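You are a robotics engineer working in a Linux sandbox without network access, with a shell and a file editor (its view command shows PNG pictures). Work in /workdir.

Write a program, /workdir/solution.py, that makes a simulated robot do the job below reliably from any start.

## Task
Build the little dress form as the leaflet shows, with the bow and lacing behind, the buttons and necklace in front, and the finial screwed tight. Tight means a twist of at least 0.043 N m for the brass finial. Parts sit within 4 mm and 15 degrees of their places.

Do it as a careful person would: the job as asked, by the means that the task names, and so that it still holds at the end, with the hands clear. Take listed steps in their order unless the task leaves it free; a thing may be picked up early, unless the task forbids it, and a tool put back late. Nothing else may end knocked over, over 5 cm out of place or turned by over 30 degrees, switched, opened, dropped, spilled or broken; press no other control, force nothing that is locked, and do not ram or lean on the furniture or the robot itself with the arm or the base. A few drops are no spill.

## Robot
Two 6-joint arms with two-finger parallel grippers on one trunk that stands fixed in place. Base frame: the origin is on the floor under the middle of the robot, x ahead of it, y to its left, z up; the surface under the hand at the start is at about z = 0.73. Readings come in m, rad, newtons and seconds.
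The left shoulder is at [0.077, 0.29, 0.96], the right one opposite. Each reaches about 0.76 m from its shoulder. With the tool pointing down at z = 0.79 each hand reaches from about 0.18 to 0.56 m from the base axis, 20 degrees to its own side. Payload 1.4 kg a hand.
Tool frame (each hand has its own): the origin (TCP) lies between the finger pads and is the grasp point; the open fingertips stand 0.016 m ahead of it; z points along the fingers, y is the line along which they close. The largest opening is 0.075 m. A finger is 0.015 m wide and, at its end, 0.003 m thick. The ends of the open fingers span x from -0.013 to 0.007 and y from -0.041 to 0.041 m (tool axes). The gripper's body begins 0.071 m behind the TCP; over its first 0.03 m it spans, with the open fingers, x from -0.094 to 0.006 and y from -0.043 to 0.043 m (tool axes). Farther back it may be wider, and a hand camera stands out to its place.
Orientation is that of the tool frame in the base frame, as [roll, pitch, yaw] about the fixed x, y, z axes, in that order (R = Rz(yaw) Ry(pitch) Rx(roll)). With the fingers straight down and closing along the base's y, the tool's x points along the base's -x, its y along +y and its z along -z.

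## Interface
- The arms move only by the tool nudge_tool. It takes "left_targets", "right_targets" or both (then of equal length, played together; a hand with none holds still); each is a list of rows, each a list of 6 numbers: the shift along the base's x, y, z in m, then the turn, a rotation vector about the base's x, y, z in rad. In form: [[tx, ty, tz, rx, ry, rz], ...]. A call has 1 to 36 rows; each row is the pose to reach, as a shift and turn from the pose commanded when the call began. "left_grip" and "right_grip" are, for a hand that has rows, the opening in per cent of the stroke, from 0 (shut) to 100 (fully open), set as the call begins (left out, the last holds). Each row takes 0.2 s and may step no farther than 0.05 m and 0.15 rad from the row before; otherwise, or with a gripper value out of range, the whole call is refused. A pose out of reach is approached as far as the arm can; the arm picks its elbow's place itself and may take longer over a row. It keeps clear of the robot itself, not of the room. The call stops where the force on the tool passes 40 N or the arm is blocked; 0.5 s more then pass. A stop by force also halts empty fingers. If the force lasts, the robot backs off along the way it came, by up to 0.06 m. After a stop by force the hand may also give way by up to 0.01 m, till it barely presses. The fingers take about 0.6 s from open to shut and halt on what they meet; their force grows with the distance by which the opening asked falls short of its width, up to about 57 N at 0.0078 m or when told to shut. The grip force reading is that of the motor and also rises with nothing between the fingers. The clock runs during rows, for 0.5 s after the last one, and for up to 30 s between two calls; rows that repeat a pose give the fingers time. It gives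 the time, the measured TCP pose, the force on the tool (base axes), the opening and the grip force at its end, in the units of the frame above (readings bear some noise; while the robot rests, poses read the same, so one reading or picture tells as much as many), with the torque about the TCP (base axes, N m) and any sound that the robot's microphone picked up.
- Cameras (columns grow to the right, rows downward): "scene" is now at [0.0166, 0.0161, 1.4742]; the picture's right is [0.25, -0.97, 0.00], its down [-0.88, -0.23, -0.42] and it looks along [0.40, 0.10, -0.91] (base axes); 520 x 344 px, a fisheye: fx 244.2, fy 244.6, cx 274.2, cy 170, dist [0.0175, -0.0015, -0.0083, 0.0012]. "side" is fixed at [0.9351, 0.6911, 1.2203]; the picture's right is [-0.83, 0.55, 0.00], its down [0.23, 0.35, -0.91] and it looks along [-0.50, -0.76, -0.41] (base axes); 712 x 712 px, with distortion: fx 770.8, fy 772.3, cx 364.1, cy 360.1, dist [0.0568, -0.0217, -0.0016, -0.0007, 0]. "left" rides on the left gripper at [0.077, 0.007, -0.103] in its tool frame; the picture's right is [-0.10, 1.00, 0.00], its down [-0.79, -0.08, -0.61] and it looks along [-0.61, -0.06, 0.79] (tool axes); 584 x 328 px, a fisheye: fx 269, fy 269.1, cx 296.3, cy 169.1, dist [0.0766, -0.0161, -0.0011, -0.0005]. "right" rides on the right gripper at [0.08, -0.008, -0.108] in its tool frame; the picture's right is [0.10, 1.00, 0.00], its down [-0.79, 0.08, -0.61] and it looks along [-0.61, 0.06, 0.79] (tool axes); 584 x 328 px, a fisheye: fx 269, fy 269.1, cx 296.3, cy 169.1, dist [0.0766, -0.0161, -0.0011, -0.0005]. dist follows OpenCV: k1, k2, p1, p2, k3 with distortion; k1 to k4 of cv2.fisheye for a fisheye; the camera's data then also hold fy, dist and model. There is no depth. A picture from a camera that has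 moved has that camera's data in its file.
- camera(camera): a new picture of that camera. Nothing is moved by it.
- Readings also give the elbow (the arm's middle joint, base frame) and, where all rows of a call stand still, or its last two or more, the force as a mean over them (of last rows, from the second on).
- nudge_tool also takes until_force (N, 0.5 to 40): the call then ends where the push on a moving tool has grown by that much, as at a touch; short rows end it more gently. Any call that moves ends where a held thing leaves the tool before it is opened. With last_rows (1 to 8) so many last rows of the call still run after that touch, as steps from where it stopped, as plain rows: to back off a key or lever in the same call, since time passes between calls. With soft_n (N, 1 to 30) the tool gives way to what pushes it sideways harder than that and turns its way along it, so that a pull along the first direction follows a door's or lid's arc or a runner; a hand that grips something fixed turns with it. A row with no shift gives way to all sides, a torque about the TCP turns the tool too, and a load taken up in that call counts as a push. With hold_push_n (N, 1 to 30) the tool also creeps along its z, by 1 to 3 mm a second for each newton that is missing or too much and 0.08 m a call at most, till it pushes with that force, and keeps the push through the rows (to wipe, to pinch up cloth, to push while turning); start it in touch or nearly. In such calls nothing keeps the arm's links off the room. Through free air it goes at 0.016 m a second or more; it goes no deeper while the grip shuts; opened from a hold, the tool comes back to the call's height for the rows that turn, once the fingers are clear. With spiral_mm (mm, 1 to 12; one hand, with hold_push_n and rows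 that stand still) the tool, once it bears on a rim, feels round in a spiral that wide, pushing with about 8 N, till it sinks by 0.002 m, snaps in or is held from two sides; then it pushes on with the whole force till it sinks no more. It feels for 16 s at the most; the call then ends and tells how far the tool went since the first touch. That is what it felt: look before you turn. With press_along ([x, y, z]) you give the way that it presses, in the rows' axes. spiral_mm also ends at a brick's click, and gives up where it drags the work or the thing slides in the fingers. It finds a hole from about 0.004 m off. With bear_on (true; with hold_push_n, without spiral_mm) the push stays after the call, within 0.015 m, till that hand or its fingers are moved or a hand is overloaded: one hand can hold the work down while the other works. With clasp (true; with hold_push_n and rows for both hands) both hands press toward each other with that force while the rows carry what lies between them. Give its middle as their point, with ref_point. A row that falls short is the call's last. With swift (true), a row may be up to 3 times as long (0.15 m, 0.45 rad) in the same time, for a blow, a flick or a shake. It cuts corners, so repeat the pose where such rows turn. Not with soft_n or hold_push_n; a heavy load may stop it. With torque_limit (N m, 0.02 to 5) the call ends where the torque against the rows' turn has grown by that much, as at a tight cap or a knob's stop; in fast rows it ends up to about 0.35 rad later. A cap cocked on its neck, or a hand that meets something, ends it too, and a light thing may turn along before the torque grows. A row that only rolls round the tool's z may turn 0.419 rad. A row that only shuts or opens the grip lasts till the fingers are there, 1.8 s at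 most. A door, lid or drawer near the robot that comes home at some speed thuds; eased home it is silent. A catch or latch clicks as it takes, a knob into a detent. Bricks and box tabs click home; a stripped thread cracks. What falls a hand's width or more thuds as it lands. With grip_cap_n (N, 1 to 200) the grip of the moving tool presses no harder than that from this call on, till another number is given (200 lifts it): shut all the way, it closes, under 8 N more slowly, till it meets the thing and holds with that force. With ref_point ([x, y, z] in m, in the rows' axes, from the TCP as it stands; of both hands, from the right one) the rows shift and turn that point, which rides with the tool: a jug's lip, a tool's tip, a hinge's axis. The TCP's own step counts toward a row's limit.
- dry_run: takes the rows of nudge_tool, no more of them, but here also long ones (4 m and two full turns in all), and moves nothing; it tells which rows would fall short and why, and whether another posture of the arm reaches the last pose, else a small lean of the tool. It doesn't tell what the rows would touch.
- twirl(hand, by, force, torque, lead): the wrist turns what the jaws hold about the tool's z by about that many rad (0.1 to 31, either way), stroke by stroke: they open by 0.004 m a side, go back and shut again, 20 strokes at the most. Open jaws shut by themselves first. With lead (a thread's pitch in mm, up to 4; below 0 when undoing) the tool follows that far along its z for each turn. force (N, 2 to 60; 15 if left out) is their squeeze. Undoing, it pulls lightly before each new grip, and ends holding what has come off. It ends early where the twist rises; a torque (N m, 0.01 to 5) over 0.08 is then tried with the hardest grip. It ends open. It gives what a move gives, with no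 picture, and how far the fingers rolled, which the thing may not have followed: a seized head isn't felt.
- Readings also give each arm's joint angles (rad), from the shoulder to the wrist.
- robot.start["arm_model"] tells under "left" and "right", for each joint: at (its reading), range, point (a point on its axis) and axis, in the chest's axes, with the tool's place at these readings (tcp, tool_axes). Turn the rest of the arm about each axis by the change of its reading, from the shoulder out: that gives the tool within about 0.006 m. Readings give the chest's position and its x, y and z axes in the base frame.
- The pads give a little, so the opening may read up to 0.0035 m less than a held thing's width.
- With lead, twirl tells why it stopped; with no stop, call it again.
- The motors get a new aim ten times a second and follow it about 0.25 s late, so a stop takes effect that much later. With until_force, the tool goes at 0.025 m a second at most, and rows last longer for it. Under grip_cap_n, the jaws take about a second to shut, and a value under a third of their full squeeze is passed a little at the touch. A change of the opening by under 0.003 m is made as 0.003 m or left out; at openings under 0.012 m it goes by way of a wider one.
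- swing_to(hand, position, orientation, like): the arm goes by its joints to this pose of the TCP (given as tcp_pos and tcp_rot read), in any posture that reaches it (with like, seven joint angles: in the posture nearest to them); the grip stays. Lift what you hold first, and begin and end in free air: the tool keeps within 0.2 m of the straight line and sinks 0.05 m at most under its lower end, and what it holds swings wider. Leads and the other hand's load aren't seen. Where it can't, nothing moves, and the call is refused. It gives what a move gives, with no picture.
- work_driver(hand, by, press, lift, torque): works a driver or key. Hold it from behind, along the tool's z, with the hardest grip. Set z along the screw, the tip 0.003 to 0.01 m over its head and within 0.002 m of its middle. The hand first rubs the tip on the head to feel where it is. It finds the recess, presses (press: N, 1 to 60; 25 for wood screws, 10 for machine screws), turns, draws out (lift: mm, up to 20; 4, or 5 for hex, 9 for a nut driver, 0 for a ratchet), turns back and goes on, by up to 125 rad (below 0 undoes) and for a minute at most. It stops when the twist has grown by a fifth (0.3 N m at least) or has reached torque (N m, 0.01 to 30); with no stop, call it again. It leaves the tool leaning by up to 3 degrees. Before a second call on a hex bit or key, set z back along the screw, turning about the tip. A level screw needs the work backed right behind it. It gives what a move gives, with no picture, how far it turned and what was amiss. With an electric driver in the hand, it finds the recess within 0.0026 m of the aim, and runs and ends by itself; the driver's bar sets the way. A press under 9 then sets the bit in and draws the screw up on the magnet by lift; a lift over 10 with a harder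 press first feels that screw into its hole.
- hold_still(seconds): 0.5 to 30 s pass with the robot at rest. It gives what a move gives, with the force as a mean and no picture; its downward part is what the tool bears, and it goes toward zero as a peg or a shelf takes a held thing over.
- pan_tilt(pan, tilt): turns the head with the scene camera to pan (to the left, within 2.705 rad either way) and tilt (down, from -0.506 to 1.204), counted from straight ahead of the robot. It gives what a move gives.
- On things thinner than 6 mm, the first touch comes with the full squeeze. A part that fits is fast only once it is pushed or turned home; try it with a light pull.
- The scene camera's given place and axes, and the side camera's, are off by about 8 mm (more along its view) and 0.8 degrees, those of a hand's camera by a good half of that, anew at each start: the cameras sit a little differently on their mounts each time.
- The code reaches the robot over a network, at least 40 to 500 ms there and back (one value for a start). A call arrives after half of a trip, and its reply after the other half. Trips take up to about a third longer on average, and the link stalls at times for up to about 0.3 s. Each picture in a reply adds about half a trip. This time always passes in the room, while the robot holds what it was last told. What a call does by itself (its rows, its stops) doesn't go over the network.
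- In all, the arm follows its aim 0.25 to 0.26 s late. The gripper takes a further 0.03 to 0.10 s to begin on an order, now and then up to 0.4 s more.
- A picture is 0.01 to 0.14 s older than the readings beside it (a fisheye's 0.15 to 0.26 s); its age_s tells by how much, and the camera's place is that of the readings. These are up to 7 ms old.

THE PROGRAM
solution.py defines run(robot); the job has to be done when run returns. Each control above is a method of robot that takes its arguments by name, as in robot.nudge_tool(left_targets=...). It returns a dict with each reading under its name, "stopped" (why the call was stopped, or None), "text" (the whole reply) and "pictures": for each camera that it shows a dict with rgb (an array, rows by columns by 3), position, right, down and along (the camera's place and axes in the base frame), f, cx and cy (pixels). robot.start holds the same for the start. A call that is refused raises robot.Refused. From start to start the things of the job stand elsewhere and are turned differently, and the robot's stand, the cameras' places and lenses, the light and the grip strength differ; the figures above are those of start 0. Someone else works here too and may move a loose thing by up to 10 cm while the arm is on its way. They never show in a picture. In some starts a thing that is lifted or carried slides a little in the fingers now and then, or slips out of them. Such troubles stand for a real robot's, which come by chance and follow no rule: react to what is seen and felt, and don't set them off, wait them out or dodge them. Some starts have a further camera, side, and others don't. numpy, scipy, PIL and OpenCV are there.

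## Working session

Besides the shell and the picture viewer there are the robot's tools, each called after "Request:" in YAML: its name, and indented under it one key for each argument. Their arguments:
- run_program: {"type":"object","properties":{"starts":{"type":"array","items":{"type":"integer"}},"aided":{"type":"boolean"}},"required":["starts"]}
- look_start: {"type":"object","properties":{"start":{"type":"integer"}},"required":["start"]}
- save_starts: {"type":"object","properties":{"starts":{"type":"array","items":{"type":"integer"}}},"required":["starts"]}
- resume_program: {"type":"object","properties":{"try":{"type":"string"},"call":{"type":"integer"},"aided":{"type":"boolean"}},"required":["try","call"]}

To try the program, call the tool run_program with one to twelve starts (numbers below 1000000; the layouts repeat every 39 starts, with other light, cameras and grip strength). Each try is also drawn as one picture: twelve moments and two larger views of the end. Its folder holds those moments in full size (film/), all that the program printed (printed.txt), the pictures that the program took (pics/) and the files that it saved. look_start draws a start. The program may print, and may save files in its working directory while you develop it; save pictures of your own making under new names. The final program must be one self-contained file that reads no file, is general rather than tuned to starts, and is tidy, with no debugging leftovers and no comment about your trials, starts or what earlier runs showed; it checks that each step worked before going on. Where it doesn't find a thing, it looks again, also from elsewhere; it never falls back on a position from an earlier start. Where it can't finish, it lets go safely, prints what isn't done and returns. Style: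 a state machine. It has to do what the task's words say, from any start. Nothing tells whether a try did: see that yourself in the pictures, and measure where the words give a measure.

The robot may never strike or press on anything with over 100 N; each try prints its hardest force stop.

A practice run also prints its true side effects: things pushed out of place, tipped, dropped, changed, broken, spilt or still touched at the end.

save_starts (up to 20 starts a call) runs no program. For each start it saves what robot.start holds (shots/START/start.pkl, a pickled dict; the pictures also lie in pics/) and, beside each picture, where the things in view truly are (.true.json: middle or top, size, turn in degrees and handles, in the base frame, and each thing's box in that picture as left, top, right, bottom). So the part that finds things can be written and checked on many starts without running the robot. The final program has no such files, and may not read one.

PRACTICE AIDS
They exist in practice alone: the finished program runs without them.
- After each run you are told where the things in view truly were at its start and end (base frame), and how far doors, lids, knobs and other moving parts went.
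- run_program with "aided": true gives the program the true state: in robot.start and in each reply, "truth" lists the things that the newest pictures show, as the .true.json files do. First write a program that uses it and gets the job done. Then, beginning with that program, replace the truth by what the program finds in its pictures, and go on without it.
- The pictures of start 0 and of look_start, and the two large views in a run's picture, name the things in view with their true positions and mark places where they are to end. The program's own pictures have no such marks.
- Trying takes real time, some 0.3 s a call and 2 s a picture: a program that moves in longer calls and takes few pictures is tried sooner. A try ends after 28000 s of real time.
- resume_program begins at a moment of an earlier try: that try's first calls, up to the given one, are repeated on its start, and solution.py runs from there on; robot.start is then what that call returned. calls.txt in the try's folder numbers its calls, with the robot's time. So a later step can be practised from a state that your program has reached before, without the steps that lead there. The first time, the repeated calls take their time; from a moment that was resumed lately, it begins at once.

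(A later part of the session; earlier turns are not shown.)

```bash
cd /workdir && cat src/50_vision.py
```

```text
# ---------------------------------------------------------------------------------------
# Pictures, and how their edges correct the belief.
# ---------------------------------------------------------------------------------------

class Lens:
    """A fisheye lens."""

    def __init__(self, picture):
        self.focal = np.array([picture["f"], picture["fy"]])
        self.centre = np.array([picture["cx"], picture["cy"]])
        self.size = np.array(picture["rgb"].shape[1::-1])
        self.bend = np.r_[picture["dist"][::-1], 1.0]

    def pixels(self, points):
        aside = np.hypot(points[..., 0], points[..., 1]) + 1e-9
        angle = np.minimum(np.arctan2(aside, points[..., 2]), 1.4)
        scale = angle * np.polyval(self.bend, angle**2) / aside
        return points[..., :2] * scale[..., None] * self.focal + self.centre

    def rays(self, pixels):
        flat = (pixels - self.centre) / self.focal
        angle = bent = length(flat) + 1e-9
        for _ in range(8):
            angle = bent / np.polyval(self.bend, np.minimum(angle, 1.4) ** 2)
        return np.concatenate([flat * (np.sin(angle) / bent)[..., None], np.cos(angle)[..., None]], -1)

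    def shows(self, pixels, border=4):
        inside = ((pixels > border) & (pixels < self.size - 1 - border)).all(-1)
        return inside & (length(pixels - self.centre) < 1.08 * self.focal[0] - border)


def sample(image, pixels, method=cv2.INTER_LINEAR):
    """An image's values at pixels of any leading shape."""
    flat = pixels.reshape(-1, 2).astype(np.float32)
    padded = np.resize(flat, (len(flat) // 512 + 1, 512, 2))
    values = cv2.remap(image, padded, None, method, borderMode=cv2.BORDER_REPLICATE)
    return values.reshape((-1,) + image.shape[2:])[:len(flat)].reshape(pixels.shape[:-1] + image.shape[2:])


def hand_outline(width):
    """Corners (tool frame) of the convex pieces of a hand that its own camera sees."""
    root = [(6, 0, -70), (6, 26, -70), (6, 26, -52), (-2, 26, -39), (-60, 0, -45)]
    pieces = [MM * np.array([(8, y, z) for y in (-58, 0, 58) for z in (-66, -100)])]
    for side, (pad, back) in FINGER_EDGES.items():
        for piece in (pad + back[:3], pad[2:] + back[2:] + root):
            pieces.append((MM * np.array(piece) + (0, width / 2, 0)) * (1, side, 1))
    return pieces


class View:
    """One picture, with the arms' readings at that time."""

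    def __init__(self, source, picture, postures):
        self.hand = source if source in SIDE else None
        self.camera = source + " camera"
        self.image, self.lens = picture["rgb"].astype(np.float32), Lens(picture)
        self.postures = dict(postures)
        self.frame = self.covered = self.balls = None
        self.masks = []

    def aim(self, belief):
        """Works out where the camera was and what the robot itself, or a mask, hides."""
        self.frame = belief.place(self.camera)
        self.covered = np.zeros(self.image.shape[:2], np.uint8)
        pieces = hand_outline(self.postures[self.hand].width) if self.hand else []
        to_camera = invert(belief.value[self.camera])
        for corners in self.masks + [self.lens.pixels(carry(to_camera, piece)) for piece in pieces]:
            cv2.fillConvexPoly(self.covered, cv2.convexHull(corners.round().astype(np.int32)), 1)
        self.covered = cv2.dilate(self.covered, np.ones((7, 7), np.uint8))
        self.balls = np.vstack([placed_balls(belief, hand) for hand in SIDE if hand != self.hand])

    def pixels(self, points):
        return self.lens.pixels(carry(invert(self.frame), points))

    def shows(self, pixels):
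        return self.lens.shows(pixels) & (sample(self.covered, pixels, cv2.INTER_NEAREST) == 0)

    def sees(self, points):
        """Which points are in the picture and not behind the robot."""
        free, eye = self.shows(self.pixels(points)), self.frame[:3, 3]
        free[free] = ~behind_balls(points[free], eye, self.balls) & ~behind_chest(points[free], eye)
        return free


def placed_balls(belief, hand, q=None):
    q = belief.joints(hand) if q is None else q
    centres, radii = arm_balls(SIDE[hand], q, hand_balls(belief.posture[hand].width))
    return np.c_[centres + belief.arm_shift(hand), radii]


def behind_balls(points, eye, balls):
    rays, centres = points - eye, balls[:, :3] - eye
    along = unit(rays) @ centres.T
    aside = dot(centres, centres) - along**2
    return ((aside < (balls[:, 3] + 2 * MM) ** 2) & (along > 0) & (along < length(rays)[:, None])).any(1)


CHEST_MIDDLE, CHEST_HALF = np.array([0.035, 0.0, 0.825]), np.array([0.125, 0.43, 0.032])


def behind_chest(points, eye):
    ends = (CHEST_MIDDLE + np.outer([-1, 1], CHEST_HALF + 0.01) - eye)[:, None] / (points - eye + 1e-9)
    enter, leave = ends.min(0).max(-1), ends.max(0).min(-1)
    return (enter < leave) & (enter < 1) & (leave > 0)


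class Trace:
    """A thing's visible contour in a view, and the edges found across it."""

    def __init__(self, view, belief, name, frame=None):
        self.name, self.own = name, name == view.hand
        self.frame = belief.place(name) if frame is None else frame
        shape = finger_shape(view.postures[name].width) if self.own else SHAPES[name]
        eye = view.frame[:3, 3]
        own_eye = carry(invert(self.frame), eye)
        contour = shape.contour(own_eye)
        points = carry(self.frame, contour.points)
        scale = view.lens.focal[0] / length(points - eye)
        shown = np.diff(np.floor(np.cumsum(contour.spacing * scale / 2.5)), prepend=-1) > 0
        self.whole = shown.sum()
        if not self.own:
            shown[shown] = view.sees(points[shown])
        if shape.rows is not None and shown.any():
            shown[shown] = ~shape.hides(contour.points[shown], own_eye)
        self.index = np.flatnonzero(shown)
        self.points, self.kind, self.scale = points[shown], contour.kind[shown], scale[shown]
        self.normals = contour.normals[shown] @ self.frame[:3, :3].T
        self.pixels = view.pixels(self.points)
        along = view.pixels(self.points + 1e-4 * np.cross(self.normals, unit(eye - self.points)))
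        outward = (view.pixels(self.points + 1e-4 * self.normals) - self.pixels) / 1e-4
        self.across = unit(along - self.pixels)[:, ::-1] * (1, -1)
        gain = dot(self.across, outward)
        self.across *= np.sign(gain)[:, None]
        push = self.normals * abs(gain)[:, None]
        self.slopes = np.c_[push, np.cross(self.points - self.frame[:3, 3], push), self.kind == OUTLINE]
        self.offsets = self.strength = self.motion = None

    def __len__(self):
        return len(self.points)

    def keep(self, chosen):
        for field in ("index", "points", "kind", "scale", "normals", "pixels", "across", "slopes"):
            setattr(self, field, getattr(self, field)[chosen])

    def drop_hidden(self, view, frames):
        for name, frame in frames.items():
            if name != self.name and len(self):
                back = invert(frame)
                self.keep(~SHAPES[name].hides(carry(back, self.points), carry(back, view.frame[:3, 3])))

    def link(self, belief, camera_motion):
        """Notes how the thing moves before the camera with each number of the belief."""
        self.motion = belief.motion(self.name) - camera_motion
        self.motion[:3] -= skew(self.frame[:3, 3]) @ self.motion[3:]

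    def spread(self, cov):
        """By how many pixels the contour may be off."""
        slopes = self.slopes[:, :6]
        return np.sqrt(dot(slopes @ (self.motion @ cov @ self.motion.T), slopes).mean())

    def measure(self, view, reach):
        """Finds the four strongest edges across each point, within reach pixels."""
        half = np.maximum(WIRE_RADIUS * self.scale, 1.0)
        extra = 3 + (min(half.max(), 8) if WIRE in self.kind else 0)
        steps = np.arange(-round(2 * (reach + extra)), round(2 * (reach + extra)) + 1) / 2
        line = self.pixels[:, None] + steps[:, None] * self.across[:, None]
        aside = self.across[:, None, ::-1] * (1, -1)
        colours = sum(sample(view.image, line + k * aside, cv2.INTER_CUBIC) for k in (-1, 0, 1)).clip(0) / 3
        response = rim_response(colours, reach) if RIM in self.kind else edge_response(colours)
        if self.name == "finial":
            outline = self.kind == OUTLINE
            response[outline] = np.maximum(brass_response(colours[outline]), 0.6 * np.tanh(response[outline]))
        if WIRE in self.kind:
            wires = self.kind == WIRE
            response[wires] = wire_response(colours[wires], half[wires])
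        peaks = (response > np.roll(response, 1, 1)) & (response >= np.roll(response, -1, 1))
        peaks = np.where(peaks & (abs(steps) <= reach) & (self.own | view.shows(line)), response, 0)
        best, row = np.argsort(-peaks, 1)[:, :4].clip(1, len(steps) - 2), np.arange(len(self))[:, None]
        before, top, after = (response[row, best + k] for k in (-1, 0, 1))
        between = (before - after) / (2 * np.minimum(before - 2 * top + after, -1e-9))
        self.offsets = steps[best] + between.clip(-0.5, 0.5) / 2
        self.strength = peaks[row, best].clip(0, 1) ** 2

    def match(self, step, sigma):
        """Each point's offset to its edge and how well it matches, after a step of the belief."""
        return match(self.offsets, self.strength, self.slopes[:, :6] @ (self.motion @ step), sigma)

    def evidence(self, step, sigma):
        """Information matrix and vector on the belief, allowing for faults of the shape."""
        offsets, weights = self.match(step, sigma)
        weights = weights * np.where(self.kind == CREASE, 0.4, 1) / (0.7 * sigma) ** 2
        matrix, vector = self.slopes.T @ (self.slopes * weights[:, None]), self.slopes.T @ (weights * offsets)
        blur = 0.1 * MM + 0.12 / self.scale.mean()
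        turn = blur / max(length(self.points - self.frame[:3, 3]).mean(), 0.02)
        soften = np.linalg.inv(np.eye(7) + matrix * np.r_[[blur] * 3, [turn] * 3, 0.35] ** 2)
        return self.motion.T @ (soften @ matrix)[:6, :6] @ self.motion, self.motion.T @ (soften @ vector)[:6]

    def support(self, step):
        """The share of the outline that lies on edges of the picture."""
        firm = self.kind != CREASE
        return self.match(step, 0.8)[1][firm].sum() / 0.87 / max(firm.sum(), 1)

    def closeness(self, step):
        """A stricter measure than support, to tell like shapes and poses apart."""
        misses = self.offsets - (self.slopes[:, :6] @ (self.motion @ step))[:, None]
        return (self.strength * np.exp(-0.5 * (misses / 0.6) ** 2)).max(1).mean()


def smooth(profiles, sigma, order=0):
    return ndimage.gaussian_filter1d(profiles, sigma, axis=1, order=order, mode="nearest")


def edge_response(colours):
    """Contrast along colour profiles with two samples a pixel; 1 is a clear edge."""
    light = (colours / 255) ** 1.9
    return 9 * length(smooth(light, 1.5, 1)) / (smooth(light.mean(-1), 6) + 0.012)


def rim_response(colours, reach):
    """Like edge_response, but only for a step from the teal baize out to the wooden rim."""
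    logs, red = np.log(colours + 12), (colours[..., 0] / 255) ** 1.65
    warming = 20 * smooth(logs[..., 0] - logs[..., 1:].mean(-1), 2, 1)
    brightening = 8 * smooth(red, 1.5, 1) / (smooth(red, 6) + 0.01)
    if reach > 5:
        return np.minimum(2 * warming, 2 * smooth(brightening, 1.5))
    return brightening * (smooth(warming, 3) > 0.2)


def hues(colours):
    """How much warmer than green, and how much yellower than blue, colours are."""
    return -np.diff(np.log(colours + 15), axis=-1)


def brass_response(colours):
    """Like edge_response, but for a step out of brass, which highlights and shadows don't make."""
    return 20 * length((-smooth(hues(colours), 2, 1)).clip(0))


def wire_response(colours, half):
    """How much each place looks like the middle of a brass wire that is 2 * half pixels wide."""
    yellow = (colours[..., 0] - 0.9 * colours[..., 2]) / (smooth(colours.mean(-1), 8) + 15)
    slope = smooth(yellow, 1.5, 1)
    places, half = np.arange(slope.shape[1]), np.round(2 * half[:, None]).astype(int)
    rise, fall = (np.take_along_axis(slope, (places + way * half).clip(0, places[-1]), 1) for way in (-1, 1))
    return 25 * np.sqrt(rise.clip(0) * (-fall).clip(0))


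def match(offsets, strength, expected, sigma):
    """Picks, softly, among each point's edges those near where they are expected."""
    liking = strength * np.exp(-0.5 * ((offsets - expected[..., None]) / sigma) ** 2)
    total = liking.sum(-1)
    return (liking * offsets).sum(-1) / (total + 1e-12), total / (total + 0.15)


def best_start(traces, cov, widths):
    """The step of the belief that fits best, out of many fits from random beginnings."""
    stride = 1 + sum(map(len, traces)) // 350
    slopes = np.vstack([trace.slopes[:, :6] @ trace.motion for trace in traces])[::stride]
    offsets = np.vstack([trace.offsets for trace in traces])[::stride]
    strength = np.vstack([trace.strength for trace in traces])[::stride]
    variances, axes = np.linalg.eigh(cov)
    root = axes * np.sqrt(variances.clip(0))
    basis = root @ np.linalg.svd(slopes @ root, full_matrices=False)[2][:10].T
    effect = slopes @ basis
    tries = np.random.default_rng(0).normal(size=(48, basis.shape[1])) * np.linspace(0, 1.5, 48)[:, None]
    for width in widths:
        found, weights = match(offsets, strength, tries @ effect.T, width)
        weighted = effect.T * weights[:, None] * stride / (2 * width) ** 2
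        tries = np.linalg.solve(np.eye(basis.shape[1]) + weighted @ effect, weighted @ found[..., None])[..., 0]
    fit = match(offsets, strength, tries @ effect.T, widths[-1])[1].sum(1) * stride
    return basis @ tries[np.argmax(0.5 * fit - 0.5 * dot(tries, tries))]


Sighting = namedtuple("Sighting", "support closeness points share")
SUPPORT_NEEDED = 0.5


def traces_of(belief, view, names):
    view.aim(belief)
    frames, camera_motion = {name: belief.place(name) for name in belief.parts()}, belief.motion(view.camera)
    traces = [Trace(view, belief, name) for name in names]
    for trace in traces:
        trace.drop_hidden(view, frames)
        trace.link(belief, camera_motion)
    return [trace for trace in traces if len(trace) >= 8]


def fit_edges(belief, view, names):
    """One Kalman update by the edges of some things.  Those that don't show are left out."""
    before, prior = belief.copy(), belief.cov
    cov, moved, seen = prior, np.zeros(len(prior)), {}

    def solve(traces, step, width):
        matrix, vector = np.zeros_like(prior), np.zeros(len(prior))
        for trace in traces:
            more_matrix, more_vector = trace.evidence(step, width)
            matrix, vector = matrix + more_matrix, vector + more_vector
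        weight = np.eye(len(prior)) + prior @ matrix
        return np.linalg.solve(weight, prior @ vector - moved), weight

    for rounds_left in (3, 2, 1, 0):
        traces = traces_of(belief, view, names)
        if not traces:
            break
        spreads = [trace.spread(cov) for trace in traces]
        for trace, spread in zip(traces, spreads):
            trace.measure(view, min(3.5 * spread + 2.5, 70))
        spread, step = max(spreads), np.zeros(len(prior))
        width = max(spread / 7, 0.7)
        if spread > 1.2:
            step = best_start(traces, cov, np.geomspace(max(0.6 * spread, width), width, 6))
        for factor in (1.5, 1.2, 1.0):
            step, weight = solve(traces, step, factor * width)
        last = rounds_left == 0 or (rounds_left < 3 and spread < 1.5)
        if last:
            seen = {t.name: Sighting(t.support(step), t.closeness(step), len(t), len(t) / t.whole) for t in traces}
            traces = [trace for trace in traces if seen[trace.name].support > SUPPORT_NEEDED]
            if not traces:
                break
            step, weight = solve(traces, step, width)
        belief.correct(step)
        moved, cov = moved + step, np.linalg.solve(weight, prior)
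        if last:
            belief.cov = (cov + cov.T) / 2
            return seen
    belief.restore(before)
    return seen


def mean_support(seen):
    points = sum(sighting.points for sighting in seen.values())
    return sum(sighting.support * sighting.points for sighting in seen.values()) / max(points, 1)


def track(belief, view, skip=()):
    """Corrects the belief by a view.  Returns how well each thing was seen where it should be.

    The hand's own fingers come first, then the board with all that is known to stand on it,
    which tells where the camera is, and then each thing whose place is in doubt.
    """
    for hand, posture in view.postures.items():
        belief.move_arm(hand, posture)
    seen = {}
    if view.hand and view.postures[view.hand].width > 0.025:
        seen |= fit_edges(belief, view, [view.hand])
    families, board_motion = {}, belief.motion("board")
    firm = ["board"]
    for trace in traces_of(belief, view, [name for name in belief.parts() if name not in skip]):
        trace.link(belief, board_motion)
        root = belief.root(trace.name)
        if belief.parent[root] == "board" and trace.spread(belief.cov) < 2:
            firm.append(trace.name)
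        else:
            families.setdefault(root, []).append(trace.name)
    shaken = belief.copy()
    found = fit_edges(belief, view, firm)
    if view.hand and found and mean_support(found) < 0.6:
        shaken.shake_arm(view.hand, 5)
        again = fit_edges(shaken, view, firm)
        if mean_support(again) > max(mean_support(found) + 0.15, 0.6):
            belief.restore(shaken)
            found = again
    for names in families.values():
        found |= fit_edges(belief, view, names)
    view.aim(belief)
    return seen | found
```

```bash
cd /workdir && cat dev/x_full.py dev/logged.py dev/build.sh dev/resume.sh dev/both.sh dev/ed.py dev/t_plan.py dev/t_find.py; cat src/34_parts.py
```

```text
import sys as _sys
_TN={'cast foot':'foot','turned column':'column','large skirt hoop':'large hoop','middle skirt hoop':'middle hoop','small skirt hoop':'small hoop','hip block':'hip','corset block':'corset','bust block':'bust','neck piece':'neck','brass finial':'finial','teal project board':'board'}
_OFF={'hip':-.005,'corset':.0026,'bust':.0033}
_SNAP=None
_run=run;_D={};_T0=_time.time()
def _note(*a):
    f=_D.setdefault('f',None) or _D.__setitem__('f',open('notes.txt','w')) or _D['f']
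    r=_D['robot'];print(f"[{r.n} t{_D['rig'].reading['t']:.0f} c{_time.process_time():.0f}]",*a,file=f,flush=True)
def _plain(b): return dict(b.__dict__,posture={h:tuple(p) for h,p in b.posture.items()})
def _truth_errors(b,r):
    T={_TN[t['name']]:t for t in r.last.get('truth',[]) or [] if t['name'] in _TN};o=[]
    for n in b.parts():
        if n in T and (b.parent[n]!='board' or n==_D.get('name') or n=='foot'):
            t=T[n];F=b.place(n);h=HEIGHT[n]+(0 if n=='finial' else .008 if n=='neck' else .011)
            c=carry(F,np.array([0,-_OFF.get(n,0),h/2]));e=(c-np.array(t['centre']))*1000
            y=wrap(np.degrees(yaw_of(F))-t['yaw'],360 if n in FACED else 90)
            o.append(f"{n[:3]}({e[0]:.1f},{e[1]:.1f},{e[2]:.1f}|{y:.0f}|{lean_of(F)*57.3:.0f}/{t['tilt']})")
    return ' '.join(o[:1]+o[1:][-3:])
def _wrap(owner,name,after=None,before=None):
    f=getattr(owner,name)
    def g(*a,**k):
        if before: before(*a,**k)
        x=f(*a,**k)
        if after: after(x,*a,**k)
        return x
    setattr(owner,name,g)
def _looked(v,rig,hand,skip=()):
    b=rig.belief;want=[n for n in v.seen if n in (hand,'board',_D.get('name')) or (n in ORDER and b.parent[n]!='board')]
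    bad=[n for n in v.seen if n not in want and v.seen[n].support<.5 and v.seen[n].points>25]
    _note('look',hand[0],' '.join(f'{n[:3]}:{v.seen[n].support:.2f}/{v.seen[n].closeness:.2f}/{v.seen[n].points}' for n in want[:2]+want[2:][-3:]+bad),'||',_truth_errors(b,_D['robot']))
    _pickle.dump((_D['robot'].n,hand,_plain(b)),_D['bf']);_D['bf'].flush()
def _state(name):
    def before(s):
        m=s.move;extra=''
        if name=='fetch':
            _D['name']=m.name;T=s.belief.place(m.name)@m.turn@m.grasp
            extra=f"{m.name} {m.hand} ease {m.ease:.2f} tilt {np.degrees(np.arctan2(-T[2,0],-T[2,2])):.0f} skew {np.degrees(wrap(yaw_of(m.turn),np.pi/2)):.0f} "+('seat' if m.spot is None else f'spot {m.spot[:2,3]*1000} lean {lean_of(m.spot)*57.3:.0f}')
        if name=='recover': extra=str(s.setback)+' @'+' < '.join(f'{x.name}:{x.lineno}' for x in _traceback.extract_tb(s.setback.__traceback__)[:0:-1])
        _note('STATE',name,extra)
        if name=='decide':
            _pickle.dump(dict(belief=_plain(s.belief),aims=s.rig.aims,tight=s.tight,last_places=s.last_places,start=_D['start']),open(f"snap_{_D['robot'].n:04d}.pkl",'wb'))
    return before
def _hooks():
    me=_sys.modules[__name__] if __name__ in _sys.modules else None
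    G=type('G',(),{'__getattr__':lambda s,k:globals()[k],'__setattr__':lambda s,k,v:globals().__setitem__(k,v)})()
    _wrap(Rig,'look',_looked)
    _wrap(Rig,'glide',lambda x,rig,hand,*tools,**k:_note('glide',hand[0],'miss',miss_of(rig.belief,hand,tools[-1])*1000,gap(tools[-1],rig.belief.place(hand))[3:]*57.3))
    _wrap(Rig,'travel',lambda x,rig,hand,goal,*a,**k:_note('travel',hand[0],'off',(rig.belief.joints(hand)-goal)*57.3))
    _wrap(Rig,'grip',lambda x,rig,hand,o:_note('grip',hand[0],f'{o*1000:.0f} -> {rig.width(hand)*1000:.1f}'))
    _wrap(G,'read_twist',lambda x,rig,*a:_note('twist',x*57.3,f'wind {wind_up(x)*57.3:.1f} thread {thread_left(rig.belief)*1000:.1f}',[(t['name'][:3],t['yaw']) for t in _D['robot'].last.get('truth',[]) or [] if 'hoop' in t['name'] or 'bust' in t['name'] or 'foot' in t['name'] or 'neck' in t['name']]))
    _wrap(G,'socket_yaw',lambda x,*a:_note('socket',x[0]*57.3,x[1]))
    _wrap(G,'watch',lambda x,*a,**k:_note('watch',x))
    _wrap(G,'calibrate',lambda x,*a,**k:_note('calibrate',x))
    for n in ('find_board','survey','search','decide','fetch','stage','put_aside','fit','take_finial','screw','inspect','straighten','recover','finish'): _wrap(Builder,n,before=_state(n))
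def run(robot):
    robot=_D['robot']=Logged(robot);_D['bf']=open('beliefs.pkl','wb');_hooks()
    _D['start']=robot.start;snap=_pickle.load(open(_SNAP,'rb')) if _SNAP else None
    if snap: now=robot.start;robot.start=_D['start']=dict(now,pictures=snap['start']['pictures'])
    builder=Builder(robot);_D['rig']=rig=builder.rig
    if snap:
        robot.start=snap['start'];rig.blank=Rig(robot).blank
        rig.belief.__dict__=dict(snap['belief'],posture={h:Posture(*p) for h,p in snap['belief']['posture'].items()})
        rig.aims=snap['aims'];builder.tight=snap['tight'];builder.last_places=snap['last_places'];builder.find_board=builder.decide
    try: builder.run()
    except Exception: _traceback.print_exc(file=_sys.stdout)
    import resource;_note('END rss',resource.getrusage(resource.RUSAGE_SELF).ru_maxrss//1024,'wall',round(_time.time()-_T0))

import pickle as _pickle, time as _time, traceback as _traceback
np.set_printoptions(precision=1,suppress=True,linewidth=190)
class Logged:
    def __init__(s,robot):
        s._r=robot;s.start=robot.start;s.Refused=robot.Refused;s._f=open('log.pkl','wb');s.n=0;s.truth={};s._put('start',{},robot.start)
    def _put(s,name,k,r):
        _pickle.dump((name,k,r),s._f);s._f.flush();s.last=r
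        for t in r.get('truth',[]) or []: s.truth[t['name']]=t
    def __getattr__(s,name):
        def call(**k):
            r=getattr(s._r,name)(**k);s.n+=1;s._put(name,k,r);return r
        return call
#!/bin/bash
# build.sh [tail ...]: core.py from src; with tails also a logging solution.py
cd /workdir; cat src/*.py > core.py
if [ $# -gt 0 ]; then (cd dev; cat ../core.py logged.py "$@") > solution.py; fi
#!/bin/bash
# resume.sh run snapnumber : builds a solution that goes on from that snapshot; prints the call to resume at
cd /workdir; bash dev/build.sh x_full.py; f=$(printf "/workdir/runs/%s/snap_%04d.pkl" $1 $2); ls $f
sed -i "s#^_SNAP=None#_SNAP='$f'#" solution.py; grep -n . runs/$1/calls.txt | sed -n "$(($2-3)),$(($2+3))p"
#!/bin/bash
# both.sh script run1 run2 ... : two processes
export OMP_NUM_THREADS=1 OPENBLAS_NUM_THREADS=1; s=$1; shift; a=("$@"); n=$(( (${#a[@]}+1)/2 ))
python $s "${a[@]:0:$n}" > /tmp/o1 2>&1 & python $s "${a[@]:$n}" > /tmp/o2 2>&1; wait; cat /tmp/o1 /tmp/o2
def sub(f,a,b):
    f='/workdir/src/'+f;s=open(f).read();assert s.count(a)==1,(f,a,s.count(a));open(f,'w').write(s.replace(a,b))
def between(f,a,z,b):
    """replaces from the start of a up to (not including) z"""
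    f='/workdir/src/'+f;s=open(f).read();assert s.count(a)==1,(f,a,s.count(a));i=s.index(a);j=s.index(z,i+1) if z else len(s);open(f,'w').write(s[:i]+b+s[j:])
from util import *
import tools_truth as tt
def truth_belief(s):
    T={TN[n]:t for n,t in tt.truth(s).items() if n in TN};b=Belief()
    for h in SIDE: b.move_arm(h,Posture(PARKED[h],np.zeros(6),STROKE))
    B=tpose(T['board']) if 'board' in T else tpose(T['foot'])@shift([0,.03,0]);B[2,3]=BOARD_TOP;b.put('board',B,np.zeros(6))
    for n in ORDER:
        X=invert(B)@tpose(T[n]);t=T[n]
        if 3<t['tilt']<60:
            spot=X[:2,3];beyond=abs(spot)-BOARD_HALF;out=np.r_[np.sign(spot)*(beyond==beyond.max()),0]
            X=shift(np.r_[spot,-.003])@spin(t['tilt']*DEG,np.cross(UP,out))@pose(X[:3,:3])
        b.put(n,X,np.zeros(6),'board')
    return b
def tilt_of(T): return np.degrees(np.arctan2(-T[2,0],-T[2,2]))
def sk(m):
    a=round(np.degrees(wrap(yaw_of(m.turn),np.pi/2)));return f'[SK{a}]' if a and m.name not in ROUND else ''
if __name__=='__main__':
  for s in map(int,sys.argv[1:]):
    b=truth_belief(s);o=[];t0=time.time();R=np.random.default_rng(0)
    for n in ORDER[:0:-1]:
        for k in range(3):
            m=direct_move(b,n)
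            if m is None or m.ease<EASY_ENOUGH:
                t1=time.time();m2=staging_move(b,n,R)
                if m2 is None: o.append(f'{n[:3]} NOSTAGE({m.ease if m else 0:.2f})');break
                o.append(f'{n[:3]}>{m2.hand[0]}{tilt_of(b.place(n)@m2.turn@m2.grasp):.0f}/{tilt_of(m2.spot@m2.grasp):.0f}:{m2.ease:.2f}{sk(m2)}({time.time()-t1:.0f}s)')
                X=m2.spot
                if lean_of(X)<1: X=shift(np.r_[X[:2,3],BOARD_TOP])@spin(yaw_of(X))
                b.put(n,invert(b.place('board'))@X,np.zeros(6),'board')
    o.append('||')
    for n in ORDER[1:]:
        m=direct_move(b,n);o.append(f'{m.hand[0]}{tilt_of(m.grasp):.0f}:{m.ease:.1f}{sk(m)}' if m else n[:3]+':NONE')
    print(s,' '.join(o),f'{time.time()-t0:.0f}s')
from util import *
def terr(b,n,T):
    Bt=tpose(T['board']);A=invert(Bt)@tpose(T[n]);X=b.value[n];e=err(A,X)
    per=360 if n in FACED else 90
    if n=='finial':
        c=invert(Bt)@shift(np.array(T[n]['centre']));m=carry(X,.011*UP)
        return f"{length(m[:2]-c[:2,3])*1000:.1f}mm lean{lean_of(X)*57.3:.0f}/{T[n]['tilt']:.0f} dy{wrap(np.arctan2(X[1,2],X[0,2])-np.radians(T[n]['yaw']-T['board']['yaw']))*57.3:.0f}"
    return f"{length(e[:2]):.1f}mm {wrap(np.degrees(yaw_of(X)-yaw_of(A)),per) if n!='neck' else 0:.0f}d"+(f" lean{lean_of(X)*57.3:.0f}/{T[n]['tilt']:.0f}" if T[n]['tilt']>1 or lean_of(X)>.03 else '')
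if __name__=='__main__':
  for run in sys.argv[1:] or SURVEYS:
    b,V,T=survey_of(run);t0=time.time();calibrate(b,V);t1=time.time();S=Search(b,V);t2=time.time();log=[]
    S.find();log=S.log
    t3=time.time();print(run,f'{t1-t0:.1f} {t2-t1:.1f} {t3-t2:.1f}')
    found={n:b.value[n] for n in b.parts()}
    for v in V: track(b,v)
    o=[]
    for n in ORDER:
        G=[g for g in log if g.name==n]
        if n not in b.value: o.append(f'{n} MISSING {max([g.score for g in G]+[0]):.2f}');continue
        far=[g.score for g in G if length(g.frame[:2,3]-found[n][:2,3])>.02];flip=[g.score for g in G if length(g.frame[:2,3]-found[n][:2,3])<.02 and length(gap(g.frame,found[n])[3:])>1.6 and n in FACED+('finial',)]
        o.append(f"{n[:3]} {max(g.score for g in G if g.frame is found[n]):.2f}"+(f"/o{max(far):.2f}" if far else '')+(f"/f{max(flip):.2f}" if flip else '')+' '+terr(b,n,T))
    print('    ',' | '.join(o))
BOARD_TOP, BOARD_THICKNESS = 0.739, 0.009
BOARD_HALF, BAIZE_HALF = np.array([0.43, 0.165]), np.array([0.42, 0.155])

ORDER = list(LOFTS)
FACED = ("hip", "corset", "bust")
HEIGHT = {name: MM * (18 if name == "neck" else rows[-1][0]) for name, rows in LOFTS.items()}
RADIUS = {name: MM * (CAGES[name][2][0] if name in CAGES else max(row[1] for row in rows))
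          for name, rows in LOFTS.items()}


def part_shape(name):
    shape = Shape(LOFTS[name])
    if name not in ("neck", "finial"):
        shape.with_peg(HEIGHT[name] / MM, *PEG)
    return shape.with_cage(*CAGES[name]) if name in CAGES else shape


def board_shape():
    shape = Shape()
    for out in np.array([(1, 0, 0), (0, 1, 0), (-1, 0, 0), (0, -1, 0)]):
        half, along = np.r_[BAIZE_HALF, 0] / MM, np.cross(UP, out)
        shape.with_line([out * half + way * along * (half - 12) for way in (-1, 1)], out, UP, RIM, 8.0)
    return shape


def finger_shape(width):
    shape = Shape()
    for side, edges in FINGER_EDGES.items():
        pad, back = (np.add(edge, (0, width / MM / 2, 0)) * (1, side, 1) for edge in edges)
        shape.with_line(pad, (0, -side, 0), (0.6, 0, -0.8))
        shape.with_line(back, (0, side, 0), (0.6, 0, -0.8))
        shape.with_line([pad[0], back[0]], (0.8, 0, 0.6), (0.6, 0, -0.8), step=1.0)
    return shape


SHAPES = {name: part_shape(name) for name in ORDER} | {"board": board_shape()}
```

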